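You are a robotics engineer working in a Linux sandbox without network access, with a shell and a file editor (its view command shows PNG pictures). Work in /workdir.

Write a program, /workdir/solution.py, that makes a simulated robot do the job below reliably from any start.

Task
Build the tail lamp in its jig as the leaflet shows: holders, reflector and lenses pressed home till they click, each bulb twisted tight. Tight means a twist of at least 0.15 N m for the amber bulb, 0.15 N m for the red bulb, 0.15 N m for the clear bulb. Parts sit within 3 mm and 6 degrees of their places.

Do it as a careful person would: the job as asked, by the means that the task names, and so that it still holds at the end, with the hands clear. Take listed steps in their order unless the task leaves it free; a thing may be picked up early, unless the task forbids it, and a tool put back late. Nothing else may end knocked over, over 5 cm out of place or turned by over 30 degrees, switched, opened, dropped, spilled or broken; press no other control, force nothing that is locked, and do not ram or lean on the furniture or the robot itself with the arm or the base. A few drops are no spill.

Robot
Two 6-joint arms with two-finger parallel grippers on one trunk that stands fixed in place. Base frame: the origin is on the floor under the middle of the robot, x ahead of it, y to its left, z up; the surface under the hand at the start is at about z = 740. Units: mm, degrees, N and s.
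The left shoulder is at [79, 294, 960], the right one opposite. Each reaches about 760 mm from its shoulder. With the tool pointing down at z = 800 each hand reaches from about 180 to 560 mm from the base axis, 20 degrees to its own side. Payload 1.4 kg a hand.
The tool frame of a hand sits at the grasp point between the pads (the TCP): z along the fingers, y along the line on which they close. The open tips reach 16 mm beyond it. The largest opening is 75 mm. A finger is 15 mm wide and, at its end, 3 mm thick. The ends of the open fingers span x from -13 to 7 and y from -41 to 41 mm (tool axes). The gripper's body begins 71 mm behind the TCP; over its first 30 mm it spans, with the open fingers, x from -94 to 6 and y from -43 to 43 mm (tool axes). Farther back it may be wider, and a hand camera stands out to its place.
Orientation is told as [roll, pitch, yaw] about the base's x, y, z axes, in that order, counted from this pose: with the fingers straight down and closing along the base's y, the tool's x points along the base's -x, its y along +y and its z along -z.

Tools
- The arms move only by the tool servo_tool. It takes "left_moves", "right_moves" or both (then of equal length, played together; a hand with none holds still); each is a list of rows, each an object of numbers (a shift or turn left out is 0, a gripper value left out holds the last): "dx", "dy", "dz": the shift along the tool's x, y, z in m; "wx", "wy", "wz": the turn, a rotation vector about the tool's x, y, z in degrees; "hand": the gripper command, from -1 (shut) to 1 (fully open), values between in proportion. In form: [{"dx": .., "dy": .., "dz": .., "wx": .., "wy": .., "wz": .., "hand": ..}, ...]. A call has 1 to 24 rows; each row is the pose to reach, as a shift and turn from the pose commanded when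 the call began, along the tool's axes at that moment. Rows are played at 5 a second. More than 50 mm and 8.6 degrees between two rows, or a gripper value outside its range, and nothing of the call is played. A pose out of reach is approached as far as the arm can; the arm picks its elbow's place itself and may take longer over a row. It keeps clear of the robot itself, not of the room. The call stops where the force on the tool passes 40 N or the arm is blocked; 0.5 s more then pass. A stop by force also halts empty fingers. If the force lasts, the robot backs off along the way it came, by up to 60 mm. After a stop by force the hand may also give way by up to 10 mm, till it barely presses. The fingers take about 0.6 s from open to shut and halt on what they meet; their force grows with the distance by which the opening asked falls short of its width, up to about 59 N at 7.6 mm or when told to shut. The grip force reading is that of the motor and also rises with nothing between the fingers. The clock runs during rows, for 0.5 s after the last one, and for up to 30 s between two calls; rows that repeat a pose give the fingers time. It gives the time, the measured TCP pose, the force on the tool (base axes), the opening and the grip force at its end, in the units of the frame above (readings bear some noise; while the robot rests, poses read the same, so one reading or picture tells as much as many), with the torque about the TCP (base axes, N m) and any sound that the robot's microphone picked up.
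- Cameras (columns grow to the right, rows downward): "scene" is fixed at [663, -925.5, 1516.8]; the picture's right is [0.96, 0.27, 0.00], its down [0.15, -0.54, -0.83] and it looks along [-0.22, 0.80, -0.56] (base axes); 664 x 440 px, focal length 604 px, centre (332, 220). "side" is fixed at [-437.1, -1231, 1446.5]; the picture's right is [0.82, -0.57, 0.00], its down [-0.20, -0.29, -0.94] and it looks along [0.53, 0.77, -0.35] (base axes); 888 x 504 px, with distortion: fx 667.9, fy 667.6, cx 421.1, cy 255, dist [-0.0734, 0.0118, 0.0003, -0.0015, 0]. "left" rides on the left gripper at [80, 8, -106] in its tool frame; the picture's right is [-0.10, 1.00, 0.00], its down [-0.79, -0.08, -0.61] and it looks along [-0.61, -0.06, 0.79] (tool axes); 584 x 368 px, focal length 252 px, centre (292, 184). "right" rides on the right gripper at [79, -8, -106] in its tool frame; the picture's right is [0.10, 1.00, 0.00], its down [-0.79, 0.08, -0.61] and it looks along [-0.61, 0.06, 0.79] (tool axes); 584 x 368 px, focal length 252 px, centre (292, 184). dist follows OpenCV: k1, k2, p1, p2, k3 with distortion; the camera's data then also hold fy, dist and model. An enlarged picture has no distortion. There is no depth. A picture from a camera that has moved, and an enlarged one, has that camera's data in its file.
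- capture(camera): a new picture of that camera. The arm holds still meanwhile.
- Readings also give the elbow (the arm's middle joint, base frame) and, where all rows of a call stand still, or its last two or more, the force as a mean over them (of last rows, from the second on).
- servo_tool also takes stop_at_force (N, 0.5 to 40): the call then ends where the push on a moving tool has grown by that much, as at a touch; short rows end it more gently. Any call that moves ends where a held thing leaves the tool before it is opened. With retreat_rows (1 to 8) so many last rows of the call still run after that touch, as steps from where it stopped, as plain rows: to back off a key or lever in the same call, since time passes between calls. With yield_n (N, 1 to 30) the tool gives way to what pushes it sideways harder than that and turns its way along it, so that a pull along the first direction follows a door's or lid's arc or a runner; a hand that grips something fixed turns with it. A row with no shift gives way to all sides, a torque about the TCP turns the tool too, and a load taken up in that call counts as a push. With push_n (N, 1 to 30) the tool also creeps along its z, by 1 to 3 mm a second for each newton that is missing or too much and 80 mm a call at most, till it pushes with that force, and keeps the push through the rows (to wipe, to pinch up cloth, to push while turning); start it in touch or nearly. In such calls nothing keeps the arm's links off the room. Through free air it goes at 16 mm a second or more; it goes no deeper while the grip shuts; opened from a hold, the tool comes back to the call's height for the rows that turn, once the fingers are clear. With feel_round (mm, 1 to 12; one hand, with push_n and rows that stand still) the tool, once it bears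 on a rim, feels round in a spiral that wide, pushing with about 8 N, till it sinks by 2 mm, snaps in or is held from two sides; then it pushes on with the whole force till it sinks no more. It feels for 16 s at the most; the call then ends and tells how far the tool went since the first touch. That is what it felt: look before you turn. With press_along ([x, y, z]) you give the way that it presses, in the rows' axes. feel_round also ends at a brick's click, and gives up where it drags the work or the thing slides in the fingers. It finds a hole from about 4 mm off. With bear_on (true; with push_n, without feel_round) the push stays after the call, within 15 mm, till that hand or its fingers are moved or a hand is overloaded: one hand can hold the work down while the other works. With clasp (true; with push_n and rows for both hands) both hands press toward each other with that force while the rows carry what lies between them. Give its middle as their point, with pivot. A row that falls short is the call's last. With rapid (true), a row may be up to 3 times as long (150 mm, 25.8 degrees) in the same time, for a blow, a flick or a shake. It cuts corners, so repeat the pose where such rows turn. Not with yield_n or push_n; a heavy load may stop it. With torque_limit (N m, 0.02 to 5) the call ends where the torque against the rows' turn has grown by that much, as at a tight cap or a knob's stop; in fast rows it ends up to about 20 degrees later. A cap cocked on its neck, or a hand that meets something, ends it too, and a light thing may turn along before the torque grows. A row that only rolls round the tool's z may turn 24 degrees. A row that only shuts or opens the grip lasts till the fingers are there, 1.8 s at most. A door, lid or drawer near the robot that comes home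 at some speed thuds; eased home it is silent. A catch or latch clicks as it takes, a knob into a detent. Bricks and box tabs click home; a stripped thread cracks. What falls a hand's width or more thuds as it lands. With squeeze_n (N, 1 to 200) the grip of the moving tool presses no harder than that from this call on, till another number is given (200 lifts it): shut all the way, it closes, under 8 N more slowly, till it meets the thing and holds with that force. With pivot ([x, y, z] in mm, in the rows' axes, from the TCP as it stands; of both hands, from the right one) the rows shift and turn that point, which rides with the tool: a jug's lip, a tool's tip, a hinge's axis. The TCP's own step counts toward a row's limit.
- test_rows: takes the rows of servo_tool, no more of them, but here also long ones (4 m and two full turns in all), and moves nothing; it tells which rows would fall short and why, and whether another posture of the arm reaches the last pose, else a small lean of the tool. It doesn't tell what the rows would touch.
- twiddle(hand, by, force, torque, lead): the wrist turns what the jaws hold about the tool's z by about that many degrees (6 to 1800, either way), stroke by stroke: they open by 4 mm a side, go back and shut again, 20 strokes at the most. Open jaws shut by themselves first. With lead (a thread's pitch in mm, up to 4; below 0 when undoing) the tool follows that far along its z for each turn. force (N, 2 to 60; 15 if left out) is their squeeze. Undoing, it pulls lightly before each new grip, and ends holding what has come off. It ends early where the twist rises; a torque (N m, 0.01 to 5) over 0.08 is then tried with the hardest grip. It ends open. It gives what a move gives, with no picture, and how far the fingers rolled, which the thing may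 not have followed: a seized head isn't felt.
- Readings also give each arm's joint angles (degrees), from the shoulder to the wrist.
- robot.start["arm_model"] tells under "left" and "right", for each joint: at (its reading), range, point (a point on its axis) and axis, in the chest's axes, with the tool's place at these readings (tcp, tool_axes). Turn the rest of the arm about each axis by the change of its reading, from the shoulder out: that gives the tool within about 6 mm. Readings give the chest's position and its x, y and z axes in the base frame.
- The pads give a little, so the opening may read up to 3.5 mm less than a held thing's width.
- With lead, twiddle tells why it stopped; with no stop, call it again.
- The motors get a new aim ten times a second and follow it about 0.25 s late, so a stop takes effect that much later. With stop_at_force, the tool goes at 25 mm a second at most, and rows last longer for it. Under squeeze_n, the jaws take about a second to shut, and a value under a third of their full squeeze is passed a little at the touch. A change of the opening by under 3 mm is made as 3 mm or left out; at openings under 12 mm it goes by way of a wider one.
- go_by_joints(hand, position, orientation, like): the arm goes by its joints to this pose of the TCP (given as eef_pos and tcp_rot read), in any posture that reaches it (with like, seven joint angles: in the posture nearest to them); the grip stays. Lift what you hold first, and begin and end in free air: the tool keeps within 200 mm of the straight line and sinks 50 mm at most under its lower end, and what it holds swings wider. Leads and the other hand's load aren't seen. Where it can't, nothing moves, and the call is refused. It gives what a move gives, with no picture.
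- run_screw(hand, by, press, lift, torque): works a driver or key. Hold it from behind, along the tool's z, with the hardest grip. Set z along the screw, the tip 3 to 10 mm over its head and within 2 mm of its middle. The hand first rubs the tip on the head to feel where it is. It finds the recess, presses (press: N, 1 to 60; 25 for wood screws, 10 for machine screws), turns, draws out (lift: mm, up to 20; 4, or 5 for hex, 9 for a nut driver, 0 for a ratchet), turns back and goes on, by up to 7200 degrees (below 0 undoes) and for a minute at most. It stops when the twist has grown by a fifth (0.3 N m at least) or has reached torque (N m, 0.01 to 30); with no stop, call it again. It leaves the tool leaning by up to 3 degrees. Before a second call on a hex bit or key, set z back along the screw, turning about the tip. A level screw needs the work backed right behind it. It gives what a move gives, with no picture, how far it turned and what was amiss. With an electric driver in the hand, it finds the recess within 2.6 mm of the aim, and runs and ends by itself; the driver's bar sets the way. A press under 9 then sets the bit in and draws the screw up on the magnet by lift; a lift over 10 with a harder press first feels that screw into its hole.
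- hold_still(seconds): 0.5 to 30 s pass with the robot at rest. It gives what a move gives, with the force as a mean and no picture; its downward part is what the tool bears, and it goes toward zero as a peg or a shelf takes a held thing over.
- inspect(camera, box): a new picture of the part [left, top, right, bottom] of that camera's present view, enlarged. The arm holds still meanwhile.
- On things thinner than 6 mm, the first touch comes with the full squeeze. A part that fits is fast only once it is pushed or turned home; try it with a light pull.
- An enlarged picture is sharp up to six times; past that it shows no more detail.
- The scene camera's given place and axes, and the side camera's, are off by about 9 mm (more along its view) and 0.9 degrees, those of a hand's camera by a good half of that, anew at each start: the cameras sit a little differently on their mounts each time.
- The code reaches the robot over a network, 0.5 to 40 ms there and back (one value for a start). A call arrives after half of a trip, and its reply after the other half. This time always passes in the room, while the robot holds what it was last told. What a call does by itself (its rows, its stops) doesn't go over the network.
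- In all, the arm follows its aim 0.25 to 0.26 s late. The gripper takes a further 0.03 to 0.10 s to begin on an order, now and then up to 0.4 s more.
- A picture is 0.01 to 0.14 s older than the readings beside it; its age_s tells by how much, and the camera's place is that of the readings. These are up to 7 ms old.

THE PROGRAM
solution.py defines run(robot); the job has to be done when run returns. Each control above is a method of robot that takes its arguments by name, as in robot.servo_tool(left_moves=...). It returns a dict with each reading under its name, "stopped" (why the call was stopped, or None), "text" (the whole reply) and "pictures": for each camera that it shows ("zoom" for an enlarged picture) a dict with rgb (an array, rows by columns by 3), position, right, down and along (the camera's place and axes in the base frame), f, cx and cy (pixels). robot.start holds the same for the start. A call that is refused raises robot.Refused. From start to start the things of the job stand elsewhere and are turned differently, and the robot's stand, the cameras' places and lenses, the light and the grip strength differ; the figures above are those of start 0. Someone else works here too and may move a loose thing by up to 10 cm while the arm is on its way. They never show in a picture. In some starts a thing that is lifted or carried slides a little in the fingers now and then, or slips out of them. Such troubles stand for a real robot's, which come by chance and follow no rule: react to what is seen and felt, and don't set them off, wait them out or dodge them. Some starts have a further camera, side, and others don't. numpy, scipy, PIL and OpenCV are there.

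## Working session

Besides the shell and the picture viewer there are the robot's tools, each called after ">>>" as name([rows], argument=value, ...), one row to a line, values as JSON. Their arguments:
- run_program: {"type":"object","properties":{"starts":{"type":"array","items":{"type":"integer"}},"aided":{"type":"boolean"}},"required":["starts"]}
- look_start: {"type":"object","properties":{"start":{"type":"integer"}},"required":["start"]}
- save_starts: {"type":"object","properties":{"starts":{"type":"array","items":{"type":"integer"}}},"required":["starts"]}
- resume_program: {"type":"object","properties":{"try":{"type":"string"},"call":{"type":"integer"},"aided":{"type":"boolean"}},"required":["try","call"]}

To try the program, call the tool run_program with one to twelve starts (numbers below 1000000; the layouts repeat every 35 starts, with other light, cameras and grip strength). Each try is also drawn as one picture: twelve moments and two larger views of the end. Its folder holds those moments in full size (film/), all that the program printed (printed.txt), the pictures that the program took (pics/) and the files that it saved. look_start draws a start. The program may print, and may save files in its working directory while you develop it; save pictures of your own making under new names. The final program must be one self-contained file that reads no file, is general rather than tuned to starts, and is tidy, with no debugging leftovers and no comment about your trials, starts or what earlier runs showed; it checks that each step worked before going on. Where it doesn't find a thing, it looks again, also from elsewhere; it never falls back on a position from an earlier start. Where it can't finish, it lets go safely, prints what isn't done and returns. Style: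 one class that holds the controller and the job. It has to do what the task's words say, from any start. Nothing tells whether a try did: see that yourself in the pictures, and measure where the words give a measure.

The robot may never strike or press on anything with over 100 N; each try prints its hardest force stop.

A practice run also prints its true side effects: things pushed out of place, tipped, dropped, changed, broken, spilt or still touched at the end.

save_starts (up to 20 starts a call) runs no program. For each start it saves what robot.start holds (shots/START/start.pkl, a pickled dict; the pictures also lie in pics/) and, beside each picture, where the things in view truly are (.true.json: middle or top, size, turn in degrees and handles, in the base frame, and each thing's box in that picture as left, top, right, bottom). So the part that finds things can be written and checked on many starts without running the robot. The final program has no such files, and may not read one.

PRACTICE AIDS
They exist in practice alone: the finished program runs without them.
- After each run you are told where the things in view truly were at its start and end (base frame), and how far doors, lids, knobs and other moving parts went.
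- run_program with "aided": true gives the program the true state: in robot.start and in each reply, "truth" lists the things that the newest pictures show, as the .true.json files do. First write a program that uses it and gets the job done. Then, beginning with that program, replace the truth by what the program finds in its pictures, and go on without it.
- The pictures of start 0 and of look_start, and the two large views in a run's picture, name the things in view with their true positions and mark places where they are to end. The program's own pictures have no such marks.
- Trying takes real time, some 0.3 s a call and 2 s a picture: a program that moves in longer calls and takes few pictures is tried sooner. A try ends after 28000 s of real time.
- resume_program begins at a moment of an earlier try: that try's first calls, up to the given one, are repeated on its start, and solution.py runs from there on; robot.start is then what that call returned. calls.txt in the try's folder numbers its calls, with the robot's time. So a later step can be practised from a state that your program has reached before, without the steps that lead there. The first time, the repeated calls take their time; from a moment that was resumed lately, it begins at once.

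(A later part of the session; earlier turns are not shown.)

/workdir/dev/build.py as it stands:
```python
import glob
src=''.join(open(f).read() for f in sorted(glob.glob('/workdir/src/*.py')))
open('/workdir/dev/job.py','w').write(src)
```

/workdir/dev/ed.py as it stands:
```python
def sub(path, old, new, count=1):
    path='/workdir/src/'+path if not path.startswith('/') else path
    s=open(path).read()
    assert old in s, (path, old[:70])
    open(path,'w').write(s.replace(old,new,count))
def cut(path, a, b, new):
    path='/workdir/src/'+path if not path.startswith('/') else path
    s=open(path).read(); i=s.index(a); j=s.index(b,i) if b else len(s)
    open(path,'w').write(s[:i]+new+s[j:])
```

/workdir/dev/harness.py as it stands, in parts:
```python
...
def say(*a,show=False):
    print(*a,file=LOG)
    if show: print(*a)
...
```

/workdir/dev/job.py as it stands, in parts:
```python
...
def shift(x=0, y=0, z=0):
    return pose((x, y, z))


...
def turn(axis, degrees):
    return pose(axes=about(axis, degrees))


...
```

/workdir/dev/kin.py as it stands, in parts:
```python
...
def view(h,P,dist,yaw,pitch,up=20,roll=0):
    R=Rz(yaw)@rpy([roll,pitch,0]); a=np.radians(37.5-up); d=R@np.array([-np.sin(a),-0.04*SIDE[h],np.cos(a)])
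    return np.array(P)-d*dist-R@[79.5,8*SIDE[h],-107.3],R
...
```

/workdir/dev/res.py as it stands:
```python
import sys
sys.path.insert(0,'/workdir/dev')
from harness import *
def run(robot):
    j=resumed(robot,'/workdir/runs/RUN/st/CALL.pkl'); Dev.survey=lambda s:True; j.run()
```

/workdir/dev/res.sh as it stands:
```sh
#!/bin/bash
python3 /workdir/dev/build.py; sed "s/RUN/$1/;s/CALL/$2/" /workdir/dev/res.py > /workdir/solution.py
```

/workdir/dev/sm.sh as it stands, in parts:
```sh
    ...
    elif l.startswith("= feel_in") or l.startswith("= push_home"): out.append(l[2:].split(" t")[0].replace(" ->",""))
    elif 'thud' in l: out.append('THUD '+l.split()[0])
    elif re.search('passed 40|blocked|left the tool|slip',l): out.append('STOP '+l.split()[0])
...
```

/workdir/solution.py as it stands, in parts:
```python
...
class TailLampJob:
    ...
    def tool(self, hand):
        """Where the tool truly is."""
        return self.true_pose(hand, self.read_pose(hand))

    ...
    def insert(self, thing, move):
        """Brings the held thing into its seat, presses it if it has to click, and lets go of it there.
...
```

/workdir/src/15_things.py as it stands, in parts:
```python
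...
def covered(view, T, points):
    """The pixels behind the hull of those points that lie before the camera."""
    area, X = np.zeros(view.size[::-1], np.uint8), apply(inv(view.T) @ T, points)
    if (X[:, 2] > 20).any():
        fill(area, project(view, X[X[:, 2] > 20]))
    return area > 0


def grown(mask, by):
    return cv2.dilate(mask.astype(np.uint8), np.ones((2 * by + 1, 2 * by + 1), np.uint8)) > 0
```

```bash
cd /workdir; cat > dev/droptest.py <<'EOF'
import sys
sys.path.insert(0,'/workdir/dev')
from harness import *
class T(Dev):
    """Some parts are let fall at a random point of their first carry."""
    carrying=False
    def travel(s,hand,goal,opening=None,rest=1):
        t=s.held[hand]; s.carrying=bool(t) and not hasattr(t,'diced') and t.errand is None
        if s.carrying:
            t.diced=True; s.carrying=np.random.rand()<(.5 if t.kind in('lens','housing') else .3)
        try: return super().travel(hand,goal,opening,rest)
        finally: s.carrying=False
    def play(s,hand,path,*a,**k):
        if s.carrying and s.held[hand] and len(path)>1:
            s.carrying=False; n=np.random.randint(1,len(path)+1); t=s.held[hand]
            super().play(hand,path[:n],None,0)
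            say(f' DROP {t.name} at {s.tool(hand)[:3,3]} {n}/{len(path)} #{s.ncall}')
            super().play(hand,[],min(t.width+10,75),2); super().play(hand,[],0,6)
            return 'left'
        return super().play(hand,path,*a,**k)
def run(robot):
    np.random.seed(int(abs(robot.start['left_eef_pos'][0]*10+robot.start['right_wrist_force'][0]*1000)))
    T(robot).run()
EOF
python3 dev/build.py; cp dev/droptest.py solution.py; sed -i 's/|slip/|slip|DROP/' dev/sm.sh; sed -i "s/    elif 'thud' in l:/    elif l.startswith(' DROP'): out.append('DROP '+l.split(' at')[0][6:]+' '+l.split()[-1])\n    elif 'LOST' in l: pass\n    elif 'thud' in l:/" dev/sm.sh
```

```text
(no output)
```

>>> run_program(starts=[4000,4001,4002,4003,4004,4005], aided=true)

```text
start 4000: the program ran to its end; ended at 922 s after 670 calls; force stops 0; side effects: none; picture: runs/081_start4000/film.png
truly, at the start (base frame, mm): tail lamp housing middle [251.0, 72.0, 752.0], turned -75.0 degrees; green bulb holder middle [511.0, -115.0, 755.0], turned 170.0 degrees; blue bulb holder middle [405.0, -35.0, 763.0], turned 148.0 degrees; yellow bulb holder middle [244.0, -153.0, 755.0], turned 36.0 degrees; amber bulb middle [470.0, -195.0, 751.0], turned 25.0 degrees; red bulb middle [415.0, -128.0, 759.0], turned 23.0 degrees; clear bulb middle [224.0, -356.0, 751.0], turned 56.0 degrees; red reflector middle [502.0, -51.0, 747.0], turned 118.0 degrees; amber lens middle [312.0, 286.0, 768.0], turned 112.0 degrees; red lens middle [567.0, 133.0, 768.0], turned 26.0 degrees; clear lens middle [470.0, 315.0, 768.0], turned -16.0 degrees; bulb board middle [349.0, -325.0, 751.0], turned -90.0 degrees; tail lamp leaflet middle [689.0, -140.0, 873.0], turned -97.0 degrees
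truly, at the end (base frame, mm): tail lamp housing middle [399.0, -49.0, 760.0], turned -90.0 degrees; green bulb holder middle [399.0, 37.0, 769.0], turned -22.0 degrees; blue bulb holder middle [399.0, -25.0, 769.0], turned -21.0 degrees; yellow bulb holder middle [399.0, -87.0, 769.0], turned -104.0 degrees; amber bulb middle [399.0, 37.0, 792.0], turned -18.0 degrees; red bulb middle [399.0, -25.0, 792.0], turned 60.0 degrees; clear bulb middle [399.0, -87.0, 792.0], turned 81.0 degrees; red reflector middle [399.0, -143.0, 773.0], turned 90.0 degrees; amber lens middle [399.0, 37.0, 795.0], turned 90.0 degrees; red lens middle [399.0, -25.0, 795.0], turned -90.0 degrees; clear lens middle [399.0, -87.0, 795.0], turned 0.0 degrees; bulb board middle [349.0, -325.0, 751.0], turned -90.0 degrees; orange lead middle [227.0, -605.0, 743.0]; white lead middle [315.0, -605.0, 743.0]; green lead middle [403.0, -605.0, 743.0]; purple lead middle [491.0, -605.0, 743.0]
The housing slipped out of the left hand.
The reflector slipped out of the right hand.
The clear lens slipped out of the left hand.
The tail lamp is built.

start 4001: the program ran to its end; ended at 429 s after 291 calls; force stops 0; side effects: none; picture: runs/081_start4001/film.png
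truly, at the start (base frame, mm): tail lamp housing middle [259.0, -28.0, 752.0], turned -92.0 degrees; green bulb holder middle [307.0, -360.0, 765.0], turned 78.0 degrees; blue bulb holder middle [563.0, -151.0, 755.0], turned -151.0 degrees; yellow bulb holder middle [478.0, -190.0, 755.0], turned 107.0 degrees; amber bulb middle [268.0, -236.0, 751.0], turned -103.0 degrees; red bulb middle [346.0, 0.0, 751.0], turned -122.0 degrees; clear bulb middle [373.0, -410.0, 751.0], turned 96.0 degrees; red reflector middle [340.0, -98.0, 747.0], turned -124.0 degrees; amber lens middle [390.0, 285.0, 768.0], turned -163.0 degrees; red lens middle [483.0, 218.0, 768.0], turned -78.0 degrees; clear lens middle [270.0, 290.0, 768.0], turned 160.0 degrees; bulb board middle [401.0, -309.0, 751.0], turned -93.0 degrees; tail lamp leaflet middle [674.0, 111.0, 873.0], turned -87.0 degrees; white lead middle [365.0, -555.0, 743.0]; orange lead middle [277.0, -555.0, 743.0]; green lead middle [453.0, -555.0, 743.0]
truly, at the end (base frame, mm): tail lamp housing middle [420.0, 17.0, 767.0], turned 179.0 degrees; green bulb holder middle [307.0, -360.0, 765.0], turned 78.0 degrees; blue bulb holder middle [563.0, -151.0, 755.0], turned -151.0 degrees; yellow bulb holder middle [478.0, -190.0, 755.0], turned 107.0 degrees; amber bulb middle [268.0, -236.0, 751.0], turned -103.0 degrees; red bulb middle [352.0, 0.0, 754.0], turned 22.0 degrees; clear bulb middle [373.0, -410.0, 751.0], turned 96.0 degrees; red reflector middle [319.0, -99.0, 747.0], turned -128.0 degrees; amber lens middle [390.0, 285.0, 768.0], turned -163.0 degrees; red lens middle [485.0, 219.0, 768.0], turned -77.0 degrees; clear lens middle [270.0, 290.0, 768.0], turned 160.0 degrees; bulb board middle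 [401.0, -309.0, 751.0], turned -93.0 degrees; orange lead middle [277.0, -555.0, 743.0]; white lead middle [365.0, -555.0, 743.0]; green lead middle [453.0, -555.0, 743.0]; orange plug middle [256.0, -653.0, 747.0], turned -180.0 degrees
The housing slipped out of the right hand.
Not done: housing, green holder, blue holder, yellow holder, amber bulb, red bulb, clear bulb, reflector, amber lens, red lens, clear lens

start 4002: the program ran to its end; ended at 814 s after 585 calls; force stops 0; side effects: none; picture: runs/081_start4002/film.png
truly, at the start (base frame, mm): tail lamp housing middle [541.0, 90.0, 752.0], turned 92.0 degrees; green bulb holder middle [321.0, -140.0, 755.0], turned 179.0 degrees; blue bulb holder middle [260.0, -117.0, 755.0], turned -31.0 degrees; yellow bulb holder middle [214.0, -243.0, 755.0], turned 88.0 degrees; amber bulb middle [430.0, -402.0, 751.0], turned -118.0 degrees; red bulb middle [278.0, -360.0, 751.0], turned -64.0 degrees; clear bulb middle [517.0, -177.0, 751.0], turned 119.0 degrees; red reflector middle [317.0, -64.0, 747.0], turned -171.0 degrees; amber lens middle [334.0, 351.0, 768.0], turned 124.0 degrees; red lens middle [505.0, 282.0, 768.0], turned 93.0 degrees; clear lens middle [299.0, 64.0, 768.0], turned 61.0 degrees; bulb board middle [354.0, -244.0, 751.0], turned -86.0 degrees; tail lamp leaflet middle [715.0, 15.0, 873.0], turned -86.0 degrees; white lead middle [365.0, -555.0, 743.0]; orange lead middle [277.0, -555.0, 743.0]; green lead middle [453.0, -555.0, 743.0]
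truly, at the end (base frame, mm): tail lamp housing middle [448.0, 1.0, 760.0], turned -90.0 degrees; green bulb holder middle [448.0, 87.0, 769.0], turned 13.0 degrees; blue bulb holder middle [448.0, 25.0, 769.0], turned -27.0 degrees; yellow bulb holder middle [448.0, -37.0, 769.0], turned -77.0 degrees; amber bulb middle [448.0, 87.0, 792.0], turned 130.0 degrees; red bulb middle [448.0, 25.0, 792.0], turned 93.0 degrees; clear bulb middle [448.0, -37.0, 792.0], turned 109.0 degrees; red reflector middle [448.0, -93.0, 773.0], turned -90.0 degrees; amber lens middle [448.0, 87.0, 795.0], turned 90.0 degrees; red lens middle [448.0, 25.0, 795.0], turned 91.0 degrees; clear lens middle [448.0, -37.0, 795.0], turned 0.0 degrees; bulb board middle [354.0, -244.0, 751.0], turned -86.0 degrees; orange lead middle [277.0, -555.0, 743.0]; white lead middle [365.0, -555.0, 743.0]; green lead middle [453.0, -555.0, 743.0]; orange plug middle [256.0, -653.0, 747.0], turned -180.0 degrees
The green holder slipped out of the right hand.
The yellow holder slipped out of the right hand.
The reflector slipped out of the right hand.
The amber lens slipped out of the left hand.
The tail lamp is built.

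start 4003: the program ran to its end; ended at 537 s after 434 calls; force stops 0; side effects: none; picture: runs/081_start4003/film.png
truly, at the start (base frame, mm): tail lamp housing middle [391.0, 165.0, 752.0], turned 118.0 degrees; green bulb holder middle [524.0, 82.0, 763.0], turned 42.0 degrees; blue bulb holder middle [648.0, -144.0, 755.0], turned -26.0 degrees; yellow bulb holder middle [593.0, -34.0, 763.0], turned 14.0 degrees; amber bulb middle [358.0, -209.0, 751.0], turned 163.0 degrees; red bulb middle [458.0, -197.0, 761.0], turned -38.0 degrees; clear bulb middle [573.0, -76.0, 751.0], turned 10.0 degrees; red reflector middle [369.0, -18.0, 747.0], turned 113.0 degrees; amber lens middle [530.0, 340.0, 768.0], turned -151.0 degrees; red lens middle [732.0, 329.0, 768.0], turned 60.0 degrees; clear lens middle [509.0, 486.0, 768.0], turned 45.0 degrees; orange lead middle [377.0, -455.0, 743.0]; orange plug middle [356.0, -553.0, 747.0], turned -180.0 degrees; orange plug middle [398.0, -553.0, 747.0], turned 180.0 degrees; white lead middle [465.0, -455.0, 743.0]; white plug middle [444.0, -553.0, 747.0], turned -180.0 degrees
truly, at the end (base frame, mm): tail lamp housing middle [550.0, 99.0, 760.0], turned -90.0 degrees; green bulb holder middle [550.0, 185.0, 769.0], turned 54.0 degrees; blue bulb holder middle [550.0, 123.0, 769.0], turned -52.0 degrees; yellow bulb holder middle [550.0, 61.0, 769.0], turned -52.0 degrees; amber bulb middle [692.0, 130.0, 751.0], turned 67.0 degrees; red bulb middle [458.0, -197.0, 761.0], turned -38.0 degrees; clear bulb middle [573.0, -76.0, 751.0], turned 10.0 degrees; red reflector middle [369.0, -18.0, 747.0], turned 113.0 degrees; amber lens middle [530.0, 340.0, 768.0], turned -151.0 degrees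; red lens middle [732.0, 329.0, 768.0], turned 60.0 degrees; clear lens middle [509.0, 486.0, 768.0], turned 45.0 degrees; orange lead middle [377.0, -455.0, 743.0]; bulb board middle [468.0, -203.0, 751.0], turned -80.0 degrees; white lead middle [465.0, -455.0, 743.0]; orange plug middle [356.0, -553.0, 747.0], turned -180.0 degrees; orange plug middle [398.0, -553.0, 747.0], turned 180.0 degrees
The yellow holder slipped out of the right hand.
The housing slipped out of the left hand.
The blue holder slipped out of the right hand.
The amber bulb slipped out of the right hand.
Not done: amber bulb, red bulb, clear bulb, reflector, amber lens, red lens, clear lens

start 4004: the program ran to its end; ended at 923 s after 707 calls; force stops 0; side effects: none; picture: runs/081_start4004/film.png
truly, at the start (base frame, mm): tail lamp housing middle [350.0, 50.0, 752.0], turned 114.0 degrees; green bulb holder middle [646.0, -118.0, 755.0], turned 17.0 degrees; blue bulb holder middle [414.0, -124.0, 755.0], turned 98.0 degrees; yellow bulb holder middle [448.0, -250.0, 765.0], turned -45.0 degrees; amber bulb middle [311.0, -136.0, 751.0], turned 141.0 degrees; red bulb middle [333.0, -332.0, 751.0], turned 152.0 degrees; clear bulb middle [587.0, 62.0, 751.0], turned 126.0 degrees; red reflector middle [302.0, -189.0, 747.0], turned -81.0 degrees; amber lens middle [440.0, 309.0, 768.0], turned 96.0 degrees; red lens middle [564.0, 257.0, 768.0], turned -94.0 degrees; clear lens middle [321.0, 281.0, 768.0], turned -8.0 degrees; orange lead middle [327.0, -505.0, 743.0]; white lead middle [415.0, -505.0, 743.0]; orange plug middle [306.0, -603.0, 747.0], turned -180.0 degrees; orange plug middle [348.0, -603.0, 747.0], turned 180.0 degrees; white plug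 middle [394.0, -603.0, 747.0], turned -180.0 degrees
truly, at the end (base frame, mm): tail lamp housing middle [499.0, 49.0, 760.0], turned -90.0 degrees; green bulb holder middle [499.0, 135.0, 769.0], turned 33.0 degrees; blue bulb holder middle [499.0, 73.0, 769.0], turned 77.0 degrees; yellow bulb holder middle [499.0, 11.0, 769.0], turned -43.0 degrees; amber bulb middle [499.0, 135.0, 792.0], turned 82.0 degrees; red bulb middle [499.0, 73.0, 792.0], turned -68.0 degrees; clear bulb middle [499.0, 11.0, 792.0], turned 128.0 degrees; red reflector middle [499.0, -45.0, 773.0], turned 90.0 degrees; amber lens middle [499.0, 135.0, 795.0], turned 180.0 degrees; red lens middle [607.0, 421.0, 768.0], turned 9.0 degrees; clear lens middle [321.0, 281.0, 768.0], turned -8.0 degrees; orange lead middle [327.0, -505.0, 743.0]; bulb board middle [443.0, -248.0, 751.0], turned -89.0 degrees; white lead middle [415.0, -505.0, 743.0]; orange plug middle [306.0, -603.0, 747.0], turned -180.0 degrees; orange plug middle [348.0, -603.0, 747.0], turned 180.0 degrees
The red bulb slipped out of the right hand.
The amber lens slipped out of the left hand.
The red lens slipped out of the left hand.
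Not done: red lens, clear lens

start 4005: the program ran to its end; ended at 714 s after 526 calls; force stops 0; side effects: none; picture: runs/081_start4005/film.png
truly, at the start (base frame, mm): tail lamp housing middle [304.0, 192.0, 752.0], turned 112.0 degrees; green bulb holder middle [545.0, 2.0, 755.0], turned -34.0 degrees; blue bulb holder middle [402.0, -157.0, 765.0], turned -139.0 degrees; yellow bulb holder middle [488.0, -269.0, 755.0], turned -178.0 degrees; amber bulb middle [268.0, -90.0, 751.0], turned 56.0 degrees; red bulb middle [428.0, 30.0, 759.0], turned 149.0 degrees; clear bulb middle [335.0, -31.0, 751.0], turned 172.0 degrees; red reflector middle [554.0, 91.0, 747.0], turned 87.0 degrees; amber lens middle [402.0, 470.0, 768.0], turned 146.0 degrees; red lens middle [549.0, 178.0, 768.0], turned -66.0 degrees; clear lens middle [280.0, 413.0, 768.0], turned -54.0 degrees; orange lead middle [277.0, -455.0, 743.0]; white lead middle [366.0, -455.0, 743.0]; orange plug middle [298.0, -553.0, 747.0], turned -180.0 degrees; green lead middle [454.0, -455.0, 743.0]; white plug middle [344.0, -553.0, 747.0], turned -180.0 degrees
truly, at the end (base frame, mm): tail lamp housing middle [449.0, 101.0, 760.0], turned -90.0 degrees; green bulb holder middle [449.0, 187.0, 769.0], turned -72.0 degrees; blue bulb holder middle [449.0, 125.0, 769.0], turned -141.0 degrees; yellow bulb holder middle [449.0, 63.0, 769.0], turned 173.0 degrees; amber bulb middle [449.0, 186.0, 793.0], turned 3.0 degrees; red bulb middle [449.0, 125.0, 792.0], turned 114.0 degrees; clear bulb middle [449.0, 63.0, 792.0], turned 82.0 degrees; red reflector middle [449.0, 7.0, 773.0], turned 90.0 degrees; amber lens middle [449.0, 187.0, 795.0], turned 90.0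 degrees; red lens middle [449.0, 125.0, 795.0], turned -179.0 degrees; clear lens middle [449.0, 63.0, 795.0], turned 91.0 degrees; orange lead middle [277.0, -455.0, 743.0]; white lead middle [366.0, -455.0, 743.0]; orange plug middle [256.0, -553.0, 747.0], turned -180.0 degrees; orange plug middle [298.0, -553.0, 747.0], turned -180.0 degrees; green lead middle [454.0, -455.0, 743.0]
The red bulb slipped out of the left hand.
The housing slipped out of the left hand.
The tail lamp is built.
```

```bash
cd /workdir; cp dev/cand_075.py solution.py; for s in 4001 4003 4004; do echo "=== $s"; f=runs/081_start$s/log.txt; n=$(grep -n DROP $f | tail -1 | cut -d: -f1); sed -n "$n,\$p" $f | grep -vE "^  #|wayup|refit jig" | cut -c1-135 | head -26; done; python3 - <<'EOF'
import cv2,glob,numpy as np
ims=[]
for s in (4001,4003,4004):
    im=cv2.imread(f'/workdir/runs/081_start{s}/film.png'); ims.append(im[600:,:640])
cv2.imwrite('/tmp/m.png',np.hstack(ims))
EOF
```

```text
=== 4001
 DROP housing at [357.    9.8 826.3] 5/11 #76
 LOST slip housing lean0 w57.4 #78
= insert housing -> False #78 t114
= install housing -> False #78 t114
= left_standing housing -> False #78 t114
= clear_jig  -> True #78 t114
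 plan housing left lean-12 cost1.3 final=True skew0 to[447.3   3.6 767.4]
 accept housing False q0.18 at[382.8  11.1 774.3] tilt3 err[-6.2  4.1 13.3] ttilt154 #83
 accept housing True q0.20 at[387.1   8.7 765.2] tilt4 err[-1.9  1.7  4.2] ttilt154 #84
 plan housing left lean0 cost8.3 final=False skew0 to[309.2  93.2 758.5]
 accept housing False q0.19 at[378.5  12.5 777.8] tilt31 err[-10.5   5.5  16.8] ttilt154 #87
 accept housing True q0.22 at[386.6  10.1 764. ] tilt3 err[-2.4  3.1  3. ] ttilt154 #88
 plan housing left lean0 cost8.2 final=False skew0 to[309.2  93.2 758.5]
 accept housing False q0.18 at[379.9  17.6 776.5] tilt11 err[-9.1 10.6 15.5] ttilt154 #91
 accept housing False q0.09 at[385.7   9.6 755.1] tilt5 err[-3.3  2.6 -5.9] ttilt154 #92
 plan housing left lean0 cost8.2 final=False skew0 to[309.2  93.2 758.5]
 accept housing True q0.21 at[385.3  -3.3 755.8] tilt3 err[ -3.7 -10.3  -5.2] ttilt154 #95
 accept red bulb True q0.81 at[343.    0.8 748.9] tilt81 err[-3.   0.8 -2.1] ttilt81 #95
= locate housing -> True #95 t137
 plan housing right lean-24 cost19.7 final=False skew0 to[325.   73.2 759.6]
 refit housing q0.19 found0.22 col0.86 n609 d[ 0.9 -0.2  0.5] rot[0.1 1.  0.9] #100 true[389.0, 7.0, 761.0] tilt154 mine[386.2  -3.5 75
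 lower left1.4 None
= pick housing -> True #104 t153
 refit housing q0.15 found0.21 col0.74 n631 d[-0.3 -0.6  1. ] rot[-0.  -1.6 -0.2] #107 true[363.0, 93.0, 813.0] tilt157 mine[353.2  88.
 lower left13.8 housing
= set_down housing -> None #111 t165
=== 4003
 DROP amber bulb at [561.9  43.3 846.6] 15/21 #315
 LOST slip amber bulb lean-54 w23.7 #317
= insert amber bulb -> False #317 t436
= install amber bulb -> False #317 t436
 refit housing q0.63 found0.75 col0.84 n535 d[ 1.  -0.2  0.4] rot[0.8 0.4 0.4] #320 true[550.0, 99.0, 760.0] tilt0 mine[549.1 100.5 758
= sight_seated housing -> [0.2 1.1 0.4 0.8 0.4 0.4] #320 t439
= check_housing  -> True #320 t439
= left_standing amber bulb -> False #320 t439
 plan amber bulb left lean-48 cost4.0 final=True skew0 to[545.4 190.  809.5]
 accept amber bulb False q0.00 at[564.5  53.9 795.2] tilt43 err[-127.5  -76.1   44.2] ttilt81 #325
 accept amber bulb False q0.00 at[568.   49.6 790. ] tilt24 err[-124.   -80.4   39. ] ttilt81 #326
 plan amber bulb left lean-48 cost4.0 final=True skew0 to[545.4 190.  809.5]
 accept amber bulb False q0.00 at[568.4  49.6 789.3] tilt22 err[-123.6  -80.4   38.3] ttilt81 #329
 accept amber bulb False q0.00 at[567.3  50.  790.9] tilt24 err[-124.7  -80.    39.9] ttilt81 #330
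 accept amber bulb False None  #342
 accept amber bulb False None  #356
 accept amber bulb False None  #356
= search amber bulb -> False #356 t470
= locate amber bulb -> False #356 t470
= install amber bulb -> False #356 t470
 refit housing q0.65 found0.77 col0.85 n545 d[ 0.7 -0.5  0.6] rot[0.6 0.2 0.3] #359 true[550.0, 99.0, 760.0] tilt0 mine[551.6  97.5 758
= sight_seated housing -> [0.4 0.8 0.6 0.6 0.2 0.3] #359 t474
= check_housing  -> True #359 t474
= left_standing amber bulb -> False #359 t474
 accept amber bulb False None  #373
 accept amber bulb False None  #387
=== 4004
 DROP red lens at [531.7 161.9 908.7] 8/16 #591
 LOST slip red lens lean-24 w55.7 #594
= insert red lens -> False #594 t812
= install red lens -> False #594 t812
 refit housing q0.65 found0.79 col0.82 n743 d[-0.  -0.8  0.7] rot[ 0.9 -0.5 -0.2] #597 true[499.0, 49.0, 760.0] tilt0 mine[500.1  49.5 
= sight_seated housing -> [ 0.9  0.1  0.7  0.9 -0.5 -0.2] #597 t814
= check_housing  -> True #597 t814
= left_standing red lens -> False #597 t814
 plan red lens left lean-24 cost15.6 final=True skew0 to[499.2  77.3 810. ]
 accept red lens False q0.00 at[533.2 158.8 778.1] tilt94 err[ -73.8 -262.2   10.1] ttilt90 #600
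 accept red lens False q0.00 at[533.5 160.2 778.7] tilt5 err[ -73.5 -260.8   10.7] ttilt90 #601
 plan red lens left lean-24 cost15.6 final=True skew0 to[499.2  77.3 810. ]
 accept red lens False q0.00 at[533.4 158.2 777. ] tilt91 err[ -73.6 -262.8    9. ] ttilt90 #604
 accept red lens False q0.00 at[531.7 160.7 778.9] tilt3 err[ -75.3 -260.3   10.9] ttilt90 #605
 accept red lens True q0.97 at[612.5 421.5 760.3] tilt90 err[ 5.5  0.5 -7.7] ttilt90 #617
= search red lens -> True #617 t829
 plan red lens left lean0 cost1001.0 final=True skew0 to[499.2  71.2 811.3]
 accept red lens True q0.91 at[608.4 423.7 765.6] tilt91 err[ 1.4  2.7 -2.4] ttilt90 #620
= locate red lens -> True #620 t834
 plan red lens left lean0 cost1001.0 final=True skew0 to[499.2  71.2 811.3]
= draw_near red lens -> False #620 t834
= install red lens -> False #620 t834
 refit housing q0.69 found0.79 col0.87 n669 d[ 0.  -0.8  0.5] rot[ 0.9 -0.6 -0.2] #623 true[499.0, 49.0, 760.0] tilt0 mine[499.5  48.5 
= sight_seated housing -> [ 0.9  0.2  0.5  0.9 -0.6 -0.2] #623 t838
= check_housing  -> True #623 t838
= left_standing red lens -> False #623 t838
```

View /tmp/m.png

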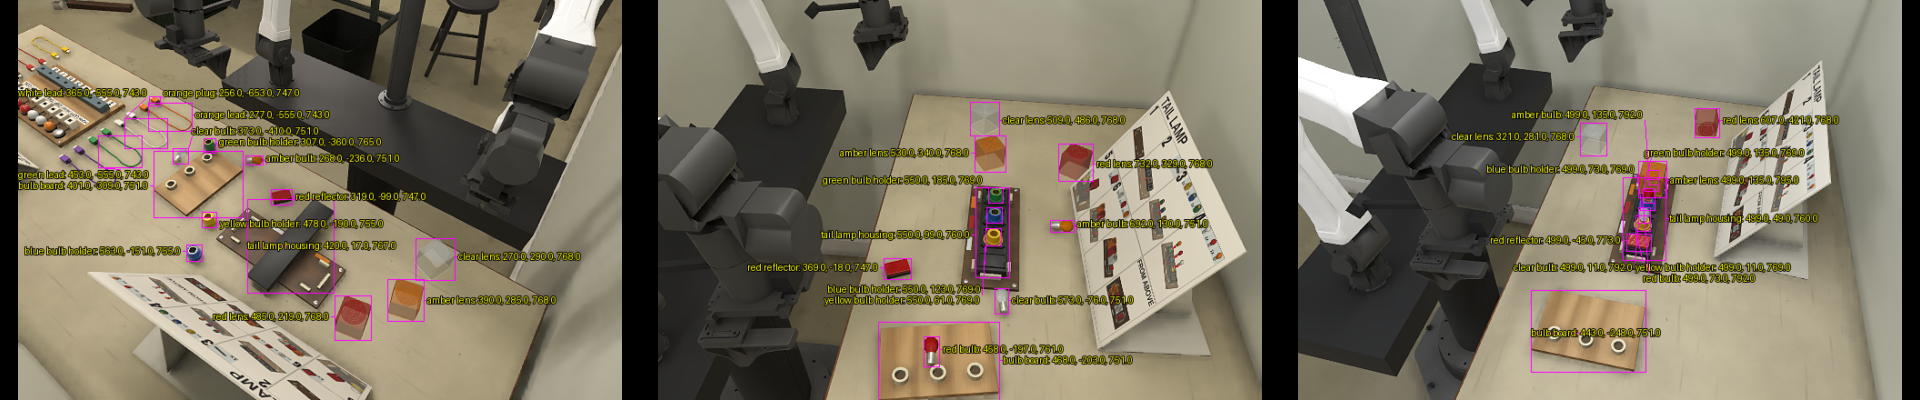

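```bash
cd /workdir; sed -n '73,140p' src/15_things.py; sed -n '1,58p' src/30_sight.py; sed -n '1,58p' src/50_survey.py
```

```text
def list_things():
    things = {"jig": make_thing("jig", "brown", jig_shape(), 1),
              "leaflet": make_thing("leaflet", "white", leaflet_shape(), 1),
              "board": make_thing("board", "wood", board_shape(), 1),
              "housing": make_thing("housing", "black", housing_shape(), 1)}
    for colour in LAMP_COLOURS:
        things[colour + " lens"] = make_thing("lens", colour + " glass", lens_shape(colour), 4, falls=(90, 180))
    for colour in HOLDER_COLOURS:
        things[colour + " holder"] = make_thing("holder", colour, holder_shape(colour), 0, (0, 101.6, 73.1, 88), (180,))
    things["reflector"] = make_thing("reflector", "red", reflector_shape(), 2, falls=(90, 180))
    for colour in LAMP_COLOURS:
        things[colour + " bulb"] = make_thing("bulb", colour, bulb_shape(colour), 0, (81,))
    # The holds that can't seat a part serve to bring it nearer (by a socket's walls, by the ends, by the upper
    # edge) or to turn it right way up after a fall.
    overturning = (-180, -132, -120, -90, 90, 120, 132)
    holds = {"housing": [(shift(x, 0, 10) @ turn(2, spin), 57.6, range(-36, 37, 12), 2.5, abs(x) / 30)
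                         for x in (0, -30, 30) for spin in (0, 180)]
                        + [(shift(x, 0, 20) @ turn(2, spin), 47.5, (-54, -48, -36), DECK - .5, 6, False)
                           for x in SOCKET_X[1:] for spin in (90, -90)],
             "holder": [(shift(z=25), 25.6, range(-72, 73, 6), 19),
                        (shift(z=25), 29.5, range(-114, -77, 6), 19, 0, False),
                        (shift(z=17), 31, [*range(-150, -119, 6), *range(78, 127, 6)], 19, 0, False)]
                       + [(shift(z=15) @ turn(0, s), HOLDER_TOP, [0], -np.inf, 5, False) for s in (90, -90)],
             "bulb": [(shift(z=GLOBE_Z), 2 * GLOBE_R, range(-132, 133, 6))]
                     + [(shift(z=23.5) @ turn(0, s) @ shift(z=3), 47, [0], -np.inf, 5, False) for s in (90, -90)],
             "reflector": [(shift(z=10), 45.6, range(-48, 49, 12), 5.3),
                           (shift(z=10) @ turn(2, 90), 30, range(-48, 49, 12), 5.3, .3),
                           (shift(z=5), 45.6, overturning, -np.inf, 1, False)],
             "lens": [(shift(z=38), 56, range(-48, 49, 12)), (shift(-12, 0, 46), 56, (-60, -54, -48), 0, 3, False),
                      (shift(-19, 0, 49), 56, [-64], 0, 6, False), (shift(z=26), 56, overturning, -np.inf, 1, False)]}
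    for name, thing in things.items():
        thing.name = name
        thing.grasps = [grasp for hold in holds.get(thing.kind, ()) for grasp in make_grasps(thing, *hold)]
    return things


def askew(thing, point, degrees):
    """A thing's pose when it is turned on the spot about one of its points."""
    spot = shift(*apply(thing.T, point))
    return spot @ turn(2, degrees) @ inv(spot) @ thing.T


def middle_of(thing):
    return apply(thing.T, thing.middle)


def painted(view, thing, T):
    """For each of a thing's colours, the pixels that would show it."""
    labels, names, eye = np.zeros(view.size[::-1], np.uint8), [None], apply(inv(T), view.T[:3, 3])
    patches = [p for p in thing.shape.patches if p.colour and (hasattr(p, "planes") or eye[2] > p.corners[0, 2])]
    to_camera = inv(view.T) @ T
    for patch in sorted(patches, key=lambda p: round(p.corners.mean(0) @ T[2, :3], 2)):
        if patch.colour not in names:
            names.append(patch.colour)
        fill(labels, project(view, apply(to_camera, patch.corners)), names.index(patch.colour))
    return {name: labels == k for k, name in enumerate(names) if name}


def covered(view, T, points):
    """The pixels behind the hull of those points that lie before the camera."""
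    area, X = np.zeros(view.size[::-1], np.uint8), apply(inv(view.T) @ T, points)
    if (X[:, 2] > 20).any():
        fill(area, project(view, X[X[:, 2] > 20]))
    return area > 0


def grown(mask, by):
    return cv2.dilate(mask.astype(np.uint8), np.ones((2 * by + 1, 2 * by + 1), np.uint8)) > 0

    # ------------------------------------------------------------ finding things

    def colour_map(self, view, colour):
        """How surely each pixel has a colour, from 0 to 1."""
        if colour not in view.colours:
            red, green, blue = (np.log((channel + 5) / float(tint))
                                for channel, tint in zip(cv2.split(view.smooth), self.tint[view.hand]))
            values = (red - green, blue - green, (red + green + blue) / 3)
            inside = [np.minimum(value - low, high - value) / soft + .5
                      for value, (low, high), soft in zip(values, COLOURS[colour], (.04, .04, .25))]
            view.colours[colour] = np.clip(np.minimum.reduce(inside), 0, 1)
        return view.colours[colour]

    def balance(self, view):
        """Takes the bench top's colour from a picture that shows mostly the bench."""
        seen = view.smooth[~view.mask] + 5
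        seen = seen[seen.sum(1) > np.percentile(seen.sum(1), 35)]
        self.tint[view.hand] = np.median(seen, axis=0)
        view.colours.clear()

    def known(self, *but):
        return [t for t in self.things.values()
                if t.T is not None and all(t is not other for other in but + tuple(self.held.values()))]

    def support(self, thing, spot):
        """The height of what a thing at this spot stands on."""
        height = BENCH_Z
        if thing.kind not in ("jig", "board", "leaflet"):
            for other in self.known(thing):
                if other.kind in ("jig", "board", "housing"):
                    base = other.shape.solids[0].corners
                    if (np.abs(apply(inv(other.T), np.r_[spot[:2], other.T[2, 3]])[:2]) < base.max(0)[:2]).all():
                        height = max(height, apply(other.T, base)[:, 2].max())
        return height

    def on_bench(self, spot):
        """Whether a spot lies over the bench, and near enough to be of use."""
        x, y, _ = apply(inv(self.jig.T), spot)
        return (BENCH_X[0] < x < BENCH_X[1] and BENCH_Y[0] - 30 < y < BENCH_Y[1]
                and any(norm((spot - shoulder)[:2]) < TOO_FAR for shoulder in self.shoulder.values()))

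    def blind(self, view, thing):
        """The pixels that tell nothing about a thing: the hand, other things and all but the bench."""
        out = view.mask.copy()
        if thing is not self.jig:
            out |= ~covered(view, self.jig.T, [(x, y, z) for x in np.linspace(*BENCH_X, 25)
                                               for y in np.linspace(*BENCH_Y, 25) for z in (-JIG_TOP, 30)])
        for other in self.known(thing):
            if other.kind == "leaflet":
                out |= grown(covered(view, other.T, other.shape.edges[:, :3]), int(view.f / 40))
            elif apply(inv(view.T) @ other.T, other.corners)[:, 2].min() > 20:
                for colour, area in painted(view, other, other.T).items():
                    if colour not in ("brown", "wood", "black") or alike(colour, thing.colour):
                        out |= grown(area, int(1.5 + view.f / 250))
        return out

    def blobs(self, view, thing, blind):

    # ------------------------------------------------------------ the survey

    def jig_sightings(self, hand):
        return sum(s.of_jig and s.hand == hand for s in self.sightings)

    def note_jig(self, view, T, reach):
        """Fits the jig near a pose and takes that into the calibration, unless the view has given a better fit."""
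        fit = fit_edges(view, self.jig.shape, T, self.spread(self.jig, T, 10, 10, 4, 4), reach, view.mask)
        if fit and fit.found > max(view.found, .55) and fit.count > 100:
            if self.jig.T is None:
                self.jig.T = fit.T
            self.note(view, fit, (.4, .4, .4, .15, .15, .15), True)

    def sight_jig(self, views):
        """Looks for the jig in the best of these views."""
        fit = self.find(self.jig, views, slack=6, tries=3)
        if fit and fit.quality > .3:
            self.note_jig(fit.view, fit.T, 5)

    def overlook(self, hand):
        """Views from high above that cover an arm's side of the bench, each time from other places."""
        s, views, aside = SIDE[hand], [], (0, 1, -1)[self.rounds[hand] % 3]
        self.rounds[hand] += 1
        for x, y, yaw, pitch in ((270, 330, 0, 0), (430, 330, 0, -2), (405, 80, -15, -8), (280, 40, -15, 0)):
            axes = about(2, s * (yaw - 15 * aside)) @ about(1, pitch) @ DOWN
            self.travel(hand, pose((x, s * (y + 40 * aside), 960), axes), 0, 2)
            views.append(self.picture(hand))
        return views

    def get_bearings(self, hand):
        """Calibrates an arm and gives its views of the bench."""
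        s, views = SIDE[hand], self.overlook(hand)
        self.balance(views[1])
        self.sight_jig(views)
        if self.jig.T is None:
            return views
        for view in views:
            self.place_view(view)
        if self.things["leaflet"].T is None:
            self.find_leaflet(views)
        for distance, yaw, pitch, roll in ((330, 0, 15, 0), (290, 45, 10, 0), (250, 10, -15, 20),
                                           (240, -10, 20, -20), (290, -50, 0, 0), (210, -10, 0, 0)):
            view = self.look(hand, self.jig.T[:3, 3], distance, None, s * yaw, pitch, s * roll)
            self.sight_jig([view])
            views.append(view)
        for view in 2 * views[::-1]:
            self.place_view(view)
            off = self.lamp_shift(view)
            if off is not None:
                self.note_jig(view, off @ self.jig.T, 3)
        return views

    def survey(self):
        """Calibrates both arms and finds all things.  Tells whether it found the jig."""
        views = []
        for hand in SIDE:
            self.sight_fingers(self.make_view(hand, self.robot.start["pictures"][hand], self.width(hand)))
```

```bash
cd /workdir; sed -n '174,292p' src/10_geometry.py
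```

```text
# Jig and housing share their axes: x runs from the amber end to the reflector, z is up.
BENCH_Z, JIG_TOP, BOARD_TOP = 740., 8., 10.
BENCH_X, BENCH_Y = (-520., 560.), (-256., 425.)
SOCKET_X = (-86., -24., 38.)
HOLDER_COLOURS, LAMP_COLOURS = ("green", "blue", "yellow"), ("amber", "red", "clear")
DECK, REFLECTOR_X, BORE, THREAD, RING_PITCH = 17.3, 94., 12., 2.8, 4.
FLANGE, HOLDER_TOP, GLOBE_Z, GLOBE_R, LENS_TOP, REFLECTOR_TOP = 12., 30., 34., 12.63, 57., 13.8


def jig_shape():
    parts = [solid([rect(144.3, 54.7, z) for z in (0, -7.6)], "brown", DARK)]
    profile = ((0, 0), (6.6, 0), (10.7, 1.5))
    for a in (-1, 1):
        parts.append(solid([rect(4.05 - c, 20.1, z, a * (122.85 + c)) for z, c in profile], "pale", BRIGHT, True))
        for b in (-1, 1):
            parts.append(solid([rect(12.05, 4.05 - c, z, a * 100.05, b * (33.75 + c)) for z, c in profile],
                               "pale", BRIGHT, True))
            parts.append(solid([ring(3.9, z, a * 136.05, b * 46.05, 12) for z in (0, 1.3)], "pale", BRIGHT))
    for x, colour in zip(SOCKET_X, ("amber", "red", "white")):
        parts.append(paint(rect(18.2, 4.7, 0, x - .1, -46.5), colour, CUE[colour]))
    return join(*parts)


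def housing_shape():
    parts = [solid([rect(117.8, 28.8, z) for z in (0, DECK - .3)], "black", DARK)]
    for x, colour in zip(SOCKET_X, HOLDER_COLOURS):
        parts.append(paint(ring(19.9, DECK, x), colour, CUE[colour]))
        parts.append(paint(ring(16.75, DECK, x), "black", -np.array(CUE[colour])))
        wall = np.vstack([rect(1.7, 21.2, DECK, 22.7), rect(.95, 21.2, 23, 21.95)])
        parts += [solid([wall @ about(2, 90 * k).T + (x, 0, 0)], gap=4) for k in range(4)]
    for s in (-1, 1):
        parts.append(solid([rect(.8, 26.6, z, REFLECTOR_X + s * 17.7) for z in (DECK, 21.1)], gap=4))
        parts.append(solid([rect(16.9, .8, z, REFLECTOR_X, s * 25.8) for z in (DECK, 21.1)], gap=4))
    return join(*parts)


def holder_shape(colour):
    cue = CUE[colour]
    return join(solid([ring(11.1, 0), ring(12.82, 1.55), ring(12.82, FLANGE)], colour, cue, gap=1),
                solid([ring(16, FLANGE), ring(16, FLANGE + 2.5)], colour, cue, gap=1),
                solid([ring(12.82, FLANGE + 2.5), ring(12.82, HOLDER_TOP)], colour, cue, True, 1),
                paint(ring(9, HOLDER_TOP - 1), gap=1), paint(ring(7.8, HOLDER_TOP - 1), "bore", DARK, 1))


def bulb_shape(colour):
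    glass = ((7, 18.4), (10.2, 26), (12.05, 30), (GLOBE_R, GLOBE_Z), (12.1, 38), (10.3, 42), (7.4, 45), (1, 46.95))
    return join(solid([ring(5.9, 0), ring(7.5, 1.6), ring(7.5, 18.4)], "metal", gap=1),
                solid([ring(r, z, n=32) for r, z in glass], colour, CUE[colour], gap=1))


def lens_shape(colour):
    outlines = [rect(half, half, z, radius=4.7) for half, z in ((28, 0), (28, 55), (26.1, LENS_TOP))]
    return join(solid(outlines, colour + " glass", CUE[colour], gap=1.5),
                paint(rect(27.5, 27.5, 55.8, radius=4.7), None, CUE[colour], 3))


def reflector_shape():
    top = [rect(15 - c, 22.8 - c, z) for z, c in ((7.6, 0), (REFLECTOR_TOP - 1.5, 0), (REFLECTOR_TOP, 1.5))]
    return join(solid([rect(15, 22.8, z) for z in (0, 7.6)], "black", gap=1), solid(top, "red", CUE["red"], gap=1))


def board_shape():
    sockets = [solid([ring(13, z, 30, y, 24) for z in (BOARD_TOP, 22)], "pale", BRIGHT) for y in (-60, 0, 60)]
    return join(solid([rect(65, 95, z) for z in (0, BOARD_TOP)], "wood", (.6, 0, -.8), gap=5), *sockets)


def leaflet_shape():
    """The leaning card; its origin is the middle of its lower edge."""
    return solid([rect(210, 1, 0), rect(210, 1, 265, 0, 186)], "white", (0, 0, .7), gap=8)


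def finger_shape(width):
    """The fingers as the hand's own camera sees them, in the tool's axes."""
    sections = ((16, -4.2, 6.1, 2.95), (1.1, -17.9, 5.7, 5.85), (-11, -27, 5.8, 8), (-45, -55, 5.4, 22.5))
    parts = []
    for s in (-1, 1):
        for pair in zip(sections, sections[1:]):
            parts.append(solid([[(back, s * width / 2, z), (front, s * width / 2, z),
                                 (front, s * (width / 2 + thick), z),
                                 (max(back, front - 12), s * (width / 2 + thick), z)]
                                for z, back, front, thick in pair], cue=DARK, gap=1))
    shape = join(*parts)
    E = shape.edges
    lengthwise, outer = np.abs(E[:, 5]) > .2, np.abs(E[:, 1]) > width / 2 + 1
    shape.edges = E[(lengthwise & outer) | (E[:, 2] > 15)]
    shape.edges[:, :3] = apply(inv(step((-.3, 0, 1.4, 0, .7, 0))), shape.edges[:, :3])
    shape.solids = []
    return shape


# ---------------------------------------------------------------- the arms

SIDE = {"left": 1, "right": -1}
DOWN = np.diag([-1., 1, -1])
UPPER_ARM, FOREARM, WRIST_DROP, WRIST_TO_TCP = 264., np.array([245., 0, 60]), 74., np.array([44., 0, 166.3])
STRAIGHT = np.degrees(np.arctan2(FOREARM[2], FOREARM[0]))
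JOINT_LOW = np.array([-100., -60, 24, -88, 2, -118])
JOINT_HIGH = np.array([100., 118, 160, 88, 178, 118])
STIFFNESS, FLEX = np.array([6.5, 6.5, 6.5, .35, .33, .3]), .14
JOINT_SPREAD, MOUNT_SPREAD = (.6, .6, 1.2, 3, 2.5, 3), (3.5, 3.5, 7, .5, .5, .5)
JOINT_PLAY = (.15, .15, .2, .7, .7, .7)
FULL_OPEN, JAW_GAP, PAD = 75., 5.5, np.array([-1.5, 0, 8])
HOVER, LIGHT_PULL, FAR, TOO_FAR = 60., 20., 660., 800.
REGRASP, AWKWARD, HOPELESS = 5., 100., 140.
SQUEEZE, LIGHT_SQUEEZE, BEARING = 50., 16., 18.
TIGHT, WRIST_FRICTION = .15, .06
SLAB_FRONT, SLAB_TOP = 161., -99.
CELL, MAP_CORNER, MAP_CELLS = 2., np.array([0., -800.]), (520, 800)


def chart(points):
    """A map of the bench on which the hull of some points is marked."""
    area = np.zeros(MAP_CELLS, np.uint8)
    fill(area, ((points[:, :2] - MAP_CORNER) / CELL)[:, ::-1] - .5)
    return area


def under(values, points):
    """The values of a map of the bench under some points."""
```

```bash
cd /workdir/dev; python3 - <<'EOF'
from ed import *
sub('15_things.py','''(shift(z=26), 56, overturning, -np.inf, 1, False)]}''','''(shift(z=26), 56, overturning, -np.inf, 1, False)]
                     + [(shift(z=28) @ turn(0, s) @ shift(-21, 0, 21), 56.5, (-64, -54, -42), -np.inf, 6, False)
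                        for s in (90, -90)]}''')
sub('30_sight.py','''        """The pixels that tell nothing about a thing: the hand, other things and all but the bench."""
        out = view.mask.copy()
''','''        """The pixels that tell nothing about a thing: the hand, other things and all but the bench.

        A thing that has fallen may have rolled against the leaflet's foot."""
        out, foot = view.mask.copy(), 35 * (thing.rests is thing.all_rests)
''')
sub('30_sight.py','''                out |= grown(covered(view, other.T, other.shape.edges[:, :3]), int(view.f / 40))''',
'''                card = other.shape.edges[:, :3]
                out |= grown(covered(view, other.T, card[card[:, 2] >= foot]), int(view.f / 40))''')
s=open('droptest.py').read()
a=s.index('    def play(');b=s.index('def run(')
s=s[:a]+'''    opens=None
    def rows(s,hand,poses,opening=None):
        r=super().rows(hand,poses,opening)
        if s.opens is not None:
            for row in r[max(len(r)-3,0):]: row['hand']=s.opens
        return r
    def play(s,hand,path,*a,**k):
        if s.carrying and s.held[hand] and len(path)>1:
            s.carrying=False; n=np.random.randint(2,min(len(path),20)+1); t=s.held[hand]
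            s.opens=2*min(t.width+8,75)/75-1; super().play(hand,path[:n],None,0); s.opens=None
            say(f' DROP {t.name} at {s.tool(hand)[:3,3]} {n}/{len(path)} #{s.ncall}')
            super().play(hand,[],0,6)
            return 'left'
        return super().play(hand,path,*a,**k)
'''+s[b:]
s=s.replace("(.5 if t.kind in('lens','housing') else .3)","(.9 if t.kind=='lens' else .15)")
open('droptest.py','w').write(s)
EOF
cd ..; awk 'length>120{print FILENAME": "FNR}' src/*.py; python3 dev/build.py; ls runs/081_start4003/st runs/081_start4004/st | tr '\n' ' '; dev/res.sh 081_start4003 359
```

```text
runs/081_start4003/st: 133.pkl 158.pkl 187.pkl 207.pkl 273.pkl 301.pkl 320.pkl 359.pkl 390.pkl 421.pkl 424.pkl 427.pkl 64.pkl  runs/081_start4004/st: 120.pkl 159.pkl 189.pkl 226.pkl 270.pkl 289.pkl 355.pkl 430.pkl 475.pkl 495.pkl 579.pkl 597.pkl 623.pkl 639.pkl 64.pkl 655.pkl 671.pkl 687.pkl 91.pkl 
```

>>> resume_program(try="081_start4003", call=359, aided=true)

```text
start 4003: the program ran to its end; ended at 1138 s after 481 calls; force stops 0; side effects: none; picture: runs/082_start4003/film.png
truly, at the start (base frame, mm): tail lamp housing middle [391.0, 165.0, 752.0], turned 118.0 degrees; green bulb holder middle [524.0, 82.0, 763.0], turned 42.0 degrees; blue bulb holder middle [648.0, -144.0, 755.0], turned -26.0 degrees; yellow bulb holder middle [593.0, -34.0, 763.0], turned 14.0 degrees; amber bulb middle [358.0, -209.0, 751.0], turned 163.0 degrees; red bulb middle [458.0, -197.0, 761.0], turned -38.0 degrees; clear bulb middle [573.0, -76.0, 751.0], turned 10.0 degrees; red reflector middle [369.0, -18.0, 747.0], turned 113.0 degrees; amber lens middle [530.0, 340.0, 768.0], turned -151.0 degrees; red lens middle [732.0, 329.0,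 768.0], turned 60.0 degrees; clear lens middle [509.0, 486.0, 768.0], turned 45.0 degrees; orange lead middle [377.0, -455.0, 743.0]; orange plug middle [356.0, -553.0, 747.0], turned -180.0 degrees; orange plug middle [398.0, -553.0, 747.0], turned 180.0 degrees; white lead middle [465.0, -455.0, 743.0]; white plug middle [444.0, -553.0, 747.0], turned -180.0 degrees
truly, at the end (base frame, mm): tail lamp housing middle [550.0, 100.0, 760.0], turned -90.0 degrees; green bulb holder middle [550.0, 186.0, 769.0], turned 50.0 degrees; blue bulb holder middle [550.0, 124.0, 769.0], turned -54.0 degrees; yellow bulb holder middle [550.0, 62.0, 769.0], turned -55.0 degrees; amber bulb middle [550.0, 185.0, 793.0], turned -111.0 degrees; red bulb middle [550.0, 124.0, 792.0], turned 172.0 degrees; clear bulb middle [550.0, 61.0, 792.0], turned 154.0 degrees; red reflector middle [550.0, 6.0, 773.0], turned -89.0 degrees; amber lens middle [550.0, 186.0, 795.0], turned 0.0 degrees; red lens middle [550.0, 124.0, 795.0], turned 90.0 degrees; clear lens middle [550.0, 62.0, 795.0], turned -90.0 degrees; orange lead middle [377.0, -455.0, 743.0]; bulb board middle [468.0, -203.0, 751.0], turned -80.0 degrees; white lead middle [465.0, -455.0, 743.0]; orange plug middle [356.0, -553.0, 747.0], turned -180.0 degrees; orange plug middle [398.0, -553.0, 747.0], turned 180.0 degrees
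The amber lens slipped out of the left hand.
The tail lamp is built.
```

```bash
cd /workdir; dev/res.sh 081_start4004 623
```

```text
(no output)
```

>>> resume_program(try="081_start4004", call=623, aided=true)

```text
start 4004: the program ran to its end; ended at 1076 s after 157 calls; force stops 0; side effects: none; picture: runs/083_start4004/film.png
truly, at the start (base frame, mm): tail lamp housing middle [350.0, 50.0, 752.0], turned 114.0 degrees; green bulb holder middle [646.0, -118.0, 755.0], turned 17.0 degrees; blue bulb holder middle [414.0, -124.0, 755.0], turned 98.0 degrees; yellow bulb holder middle [448.0, -250.0, 765.0], turned -45.0 degrees; amber bulb middle [311.0, -136.0, 751.0], turned 141.0 degrees; red bulb middle [333.0, -332.0, 751.0], turned 152.0 degrees; clear bulb middle [587.0, 62.0, 751.0], turned 126.0 degrees; red reflector middle [302.0, -189.0, 747.0], turned -81.0 degrees; amber lens middle [440.0, 309.0, 768.0], turned 96.0 degrees; red lens middle [564.0, 257.0, 768.0], turned -94.0 degrees; clear lens middle [321.0, 281.0, 768.0], turned -8.0 degrees; orange lead middle [327.0, -505.0, 743.0]; white lead middle [415.0, -505.0, 743.0]; orange plug middle [306.0, -603.0, 747.0], turned -180.0 degrees; orange plug middle [348.0, -603.0, 747.0], turned 180.0 degrees; white plug middle [394.0, -603.0, 747.0], turned -180.0 degrees
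truly, at the end (base frame, mm): tail lamp housing middle [499.0, 51.0, 760.0], turned -90.0 degrees; green bulb holder middle [500.0, 137.0, 769.0], turned 33.0 degrees; blue bulb holder middle [500.0, 75.0, 769.0], turned 77.0 degrees; yellow bulb holder middle [499.0, 12.0, 769.0], turned -43.0 degrees; amber bulb middle [500.0, 137.0, 792.0], turned 81.0 degrees; red bulb middle [500.0, 75.0, 792.0], turned -68.0 degrees; clear bulb middle [500.0, 12.0, 792.0], turned 128.0 degrees; red reflector middle [499.0, -43.0, 773.0], turned 90.0 degrees; amber lens middle [500.0, 137.0, 795.0], turned 179.0 degrees; red lens middle [500.0, 75.0, 795.0], turned -90.0 degrees; clear lens middle [499.0, 13.0, 795.0], turned -179.0 degrees; orange lead middle [327.0, -505.0, 743.0]; bulb board middle [443.0, -248.0, 751.0], turned -89.0 degrees; white lead middle [415.0, -505.0, 743.0]; orange plug middle [306.0, -603.0, 747.0], turned -180.0 degrees; orange plug middle [348.0, -603.0, 747.0], turned 180.0 degrees
The tail lamp is built.
```

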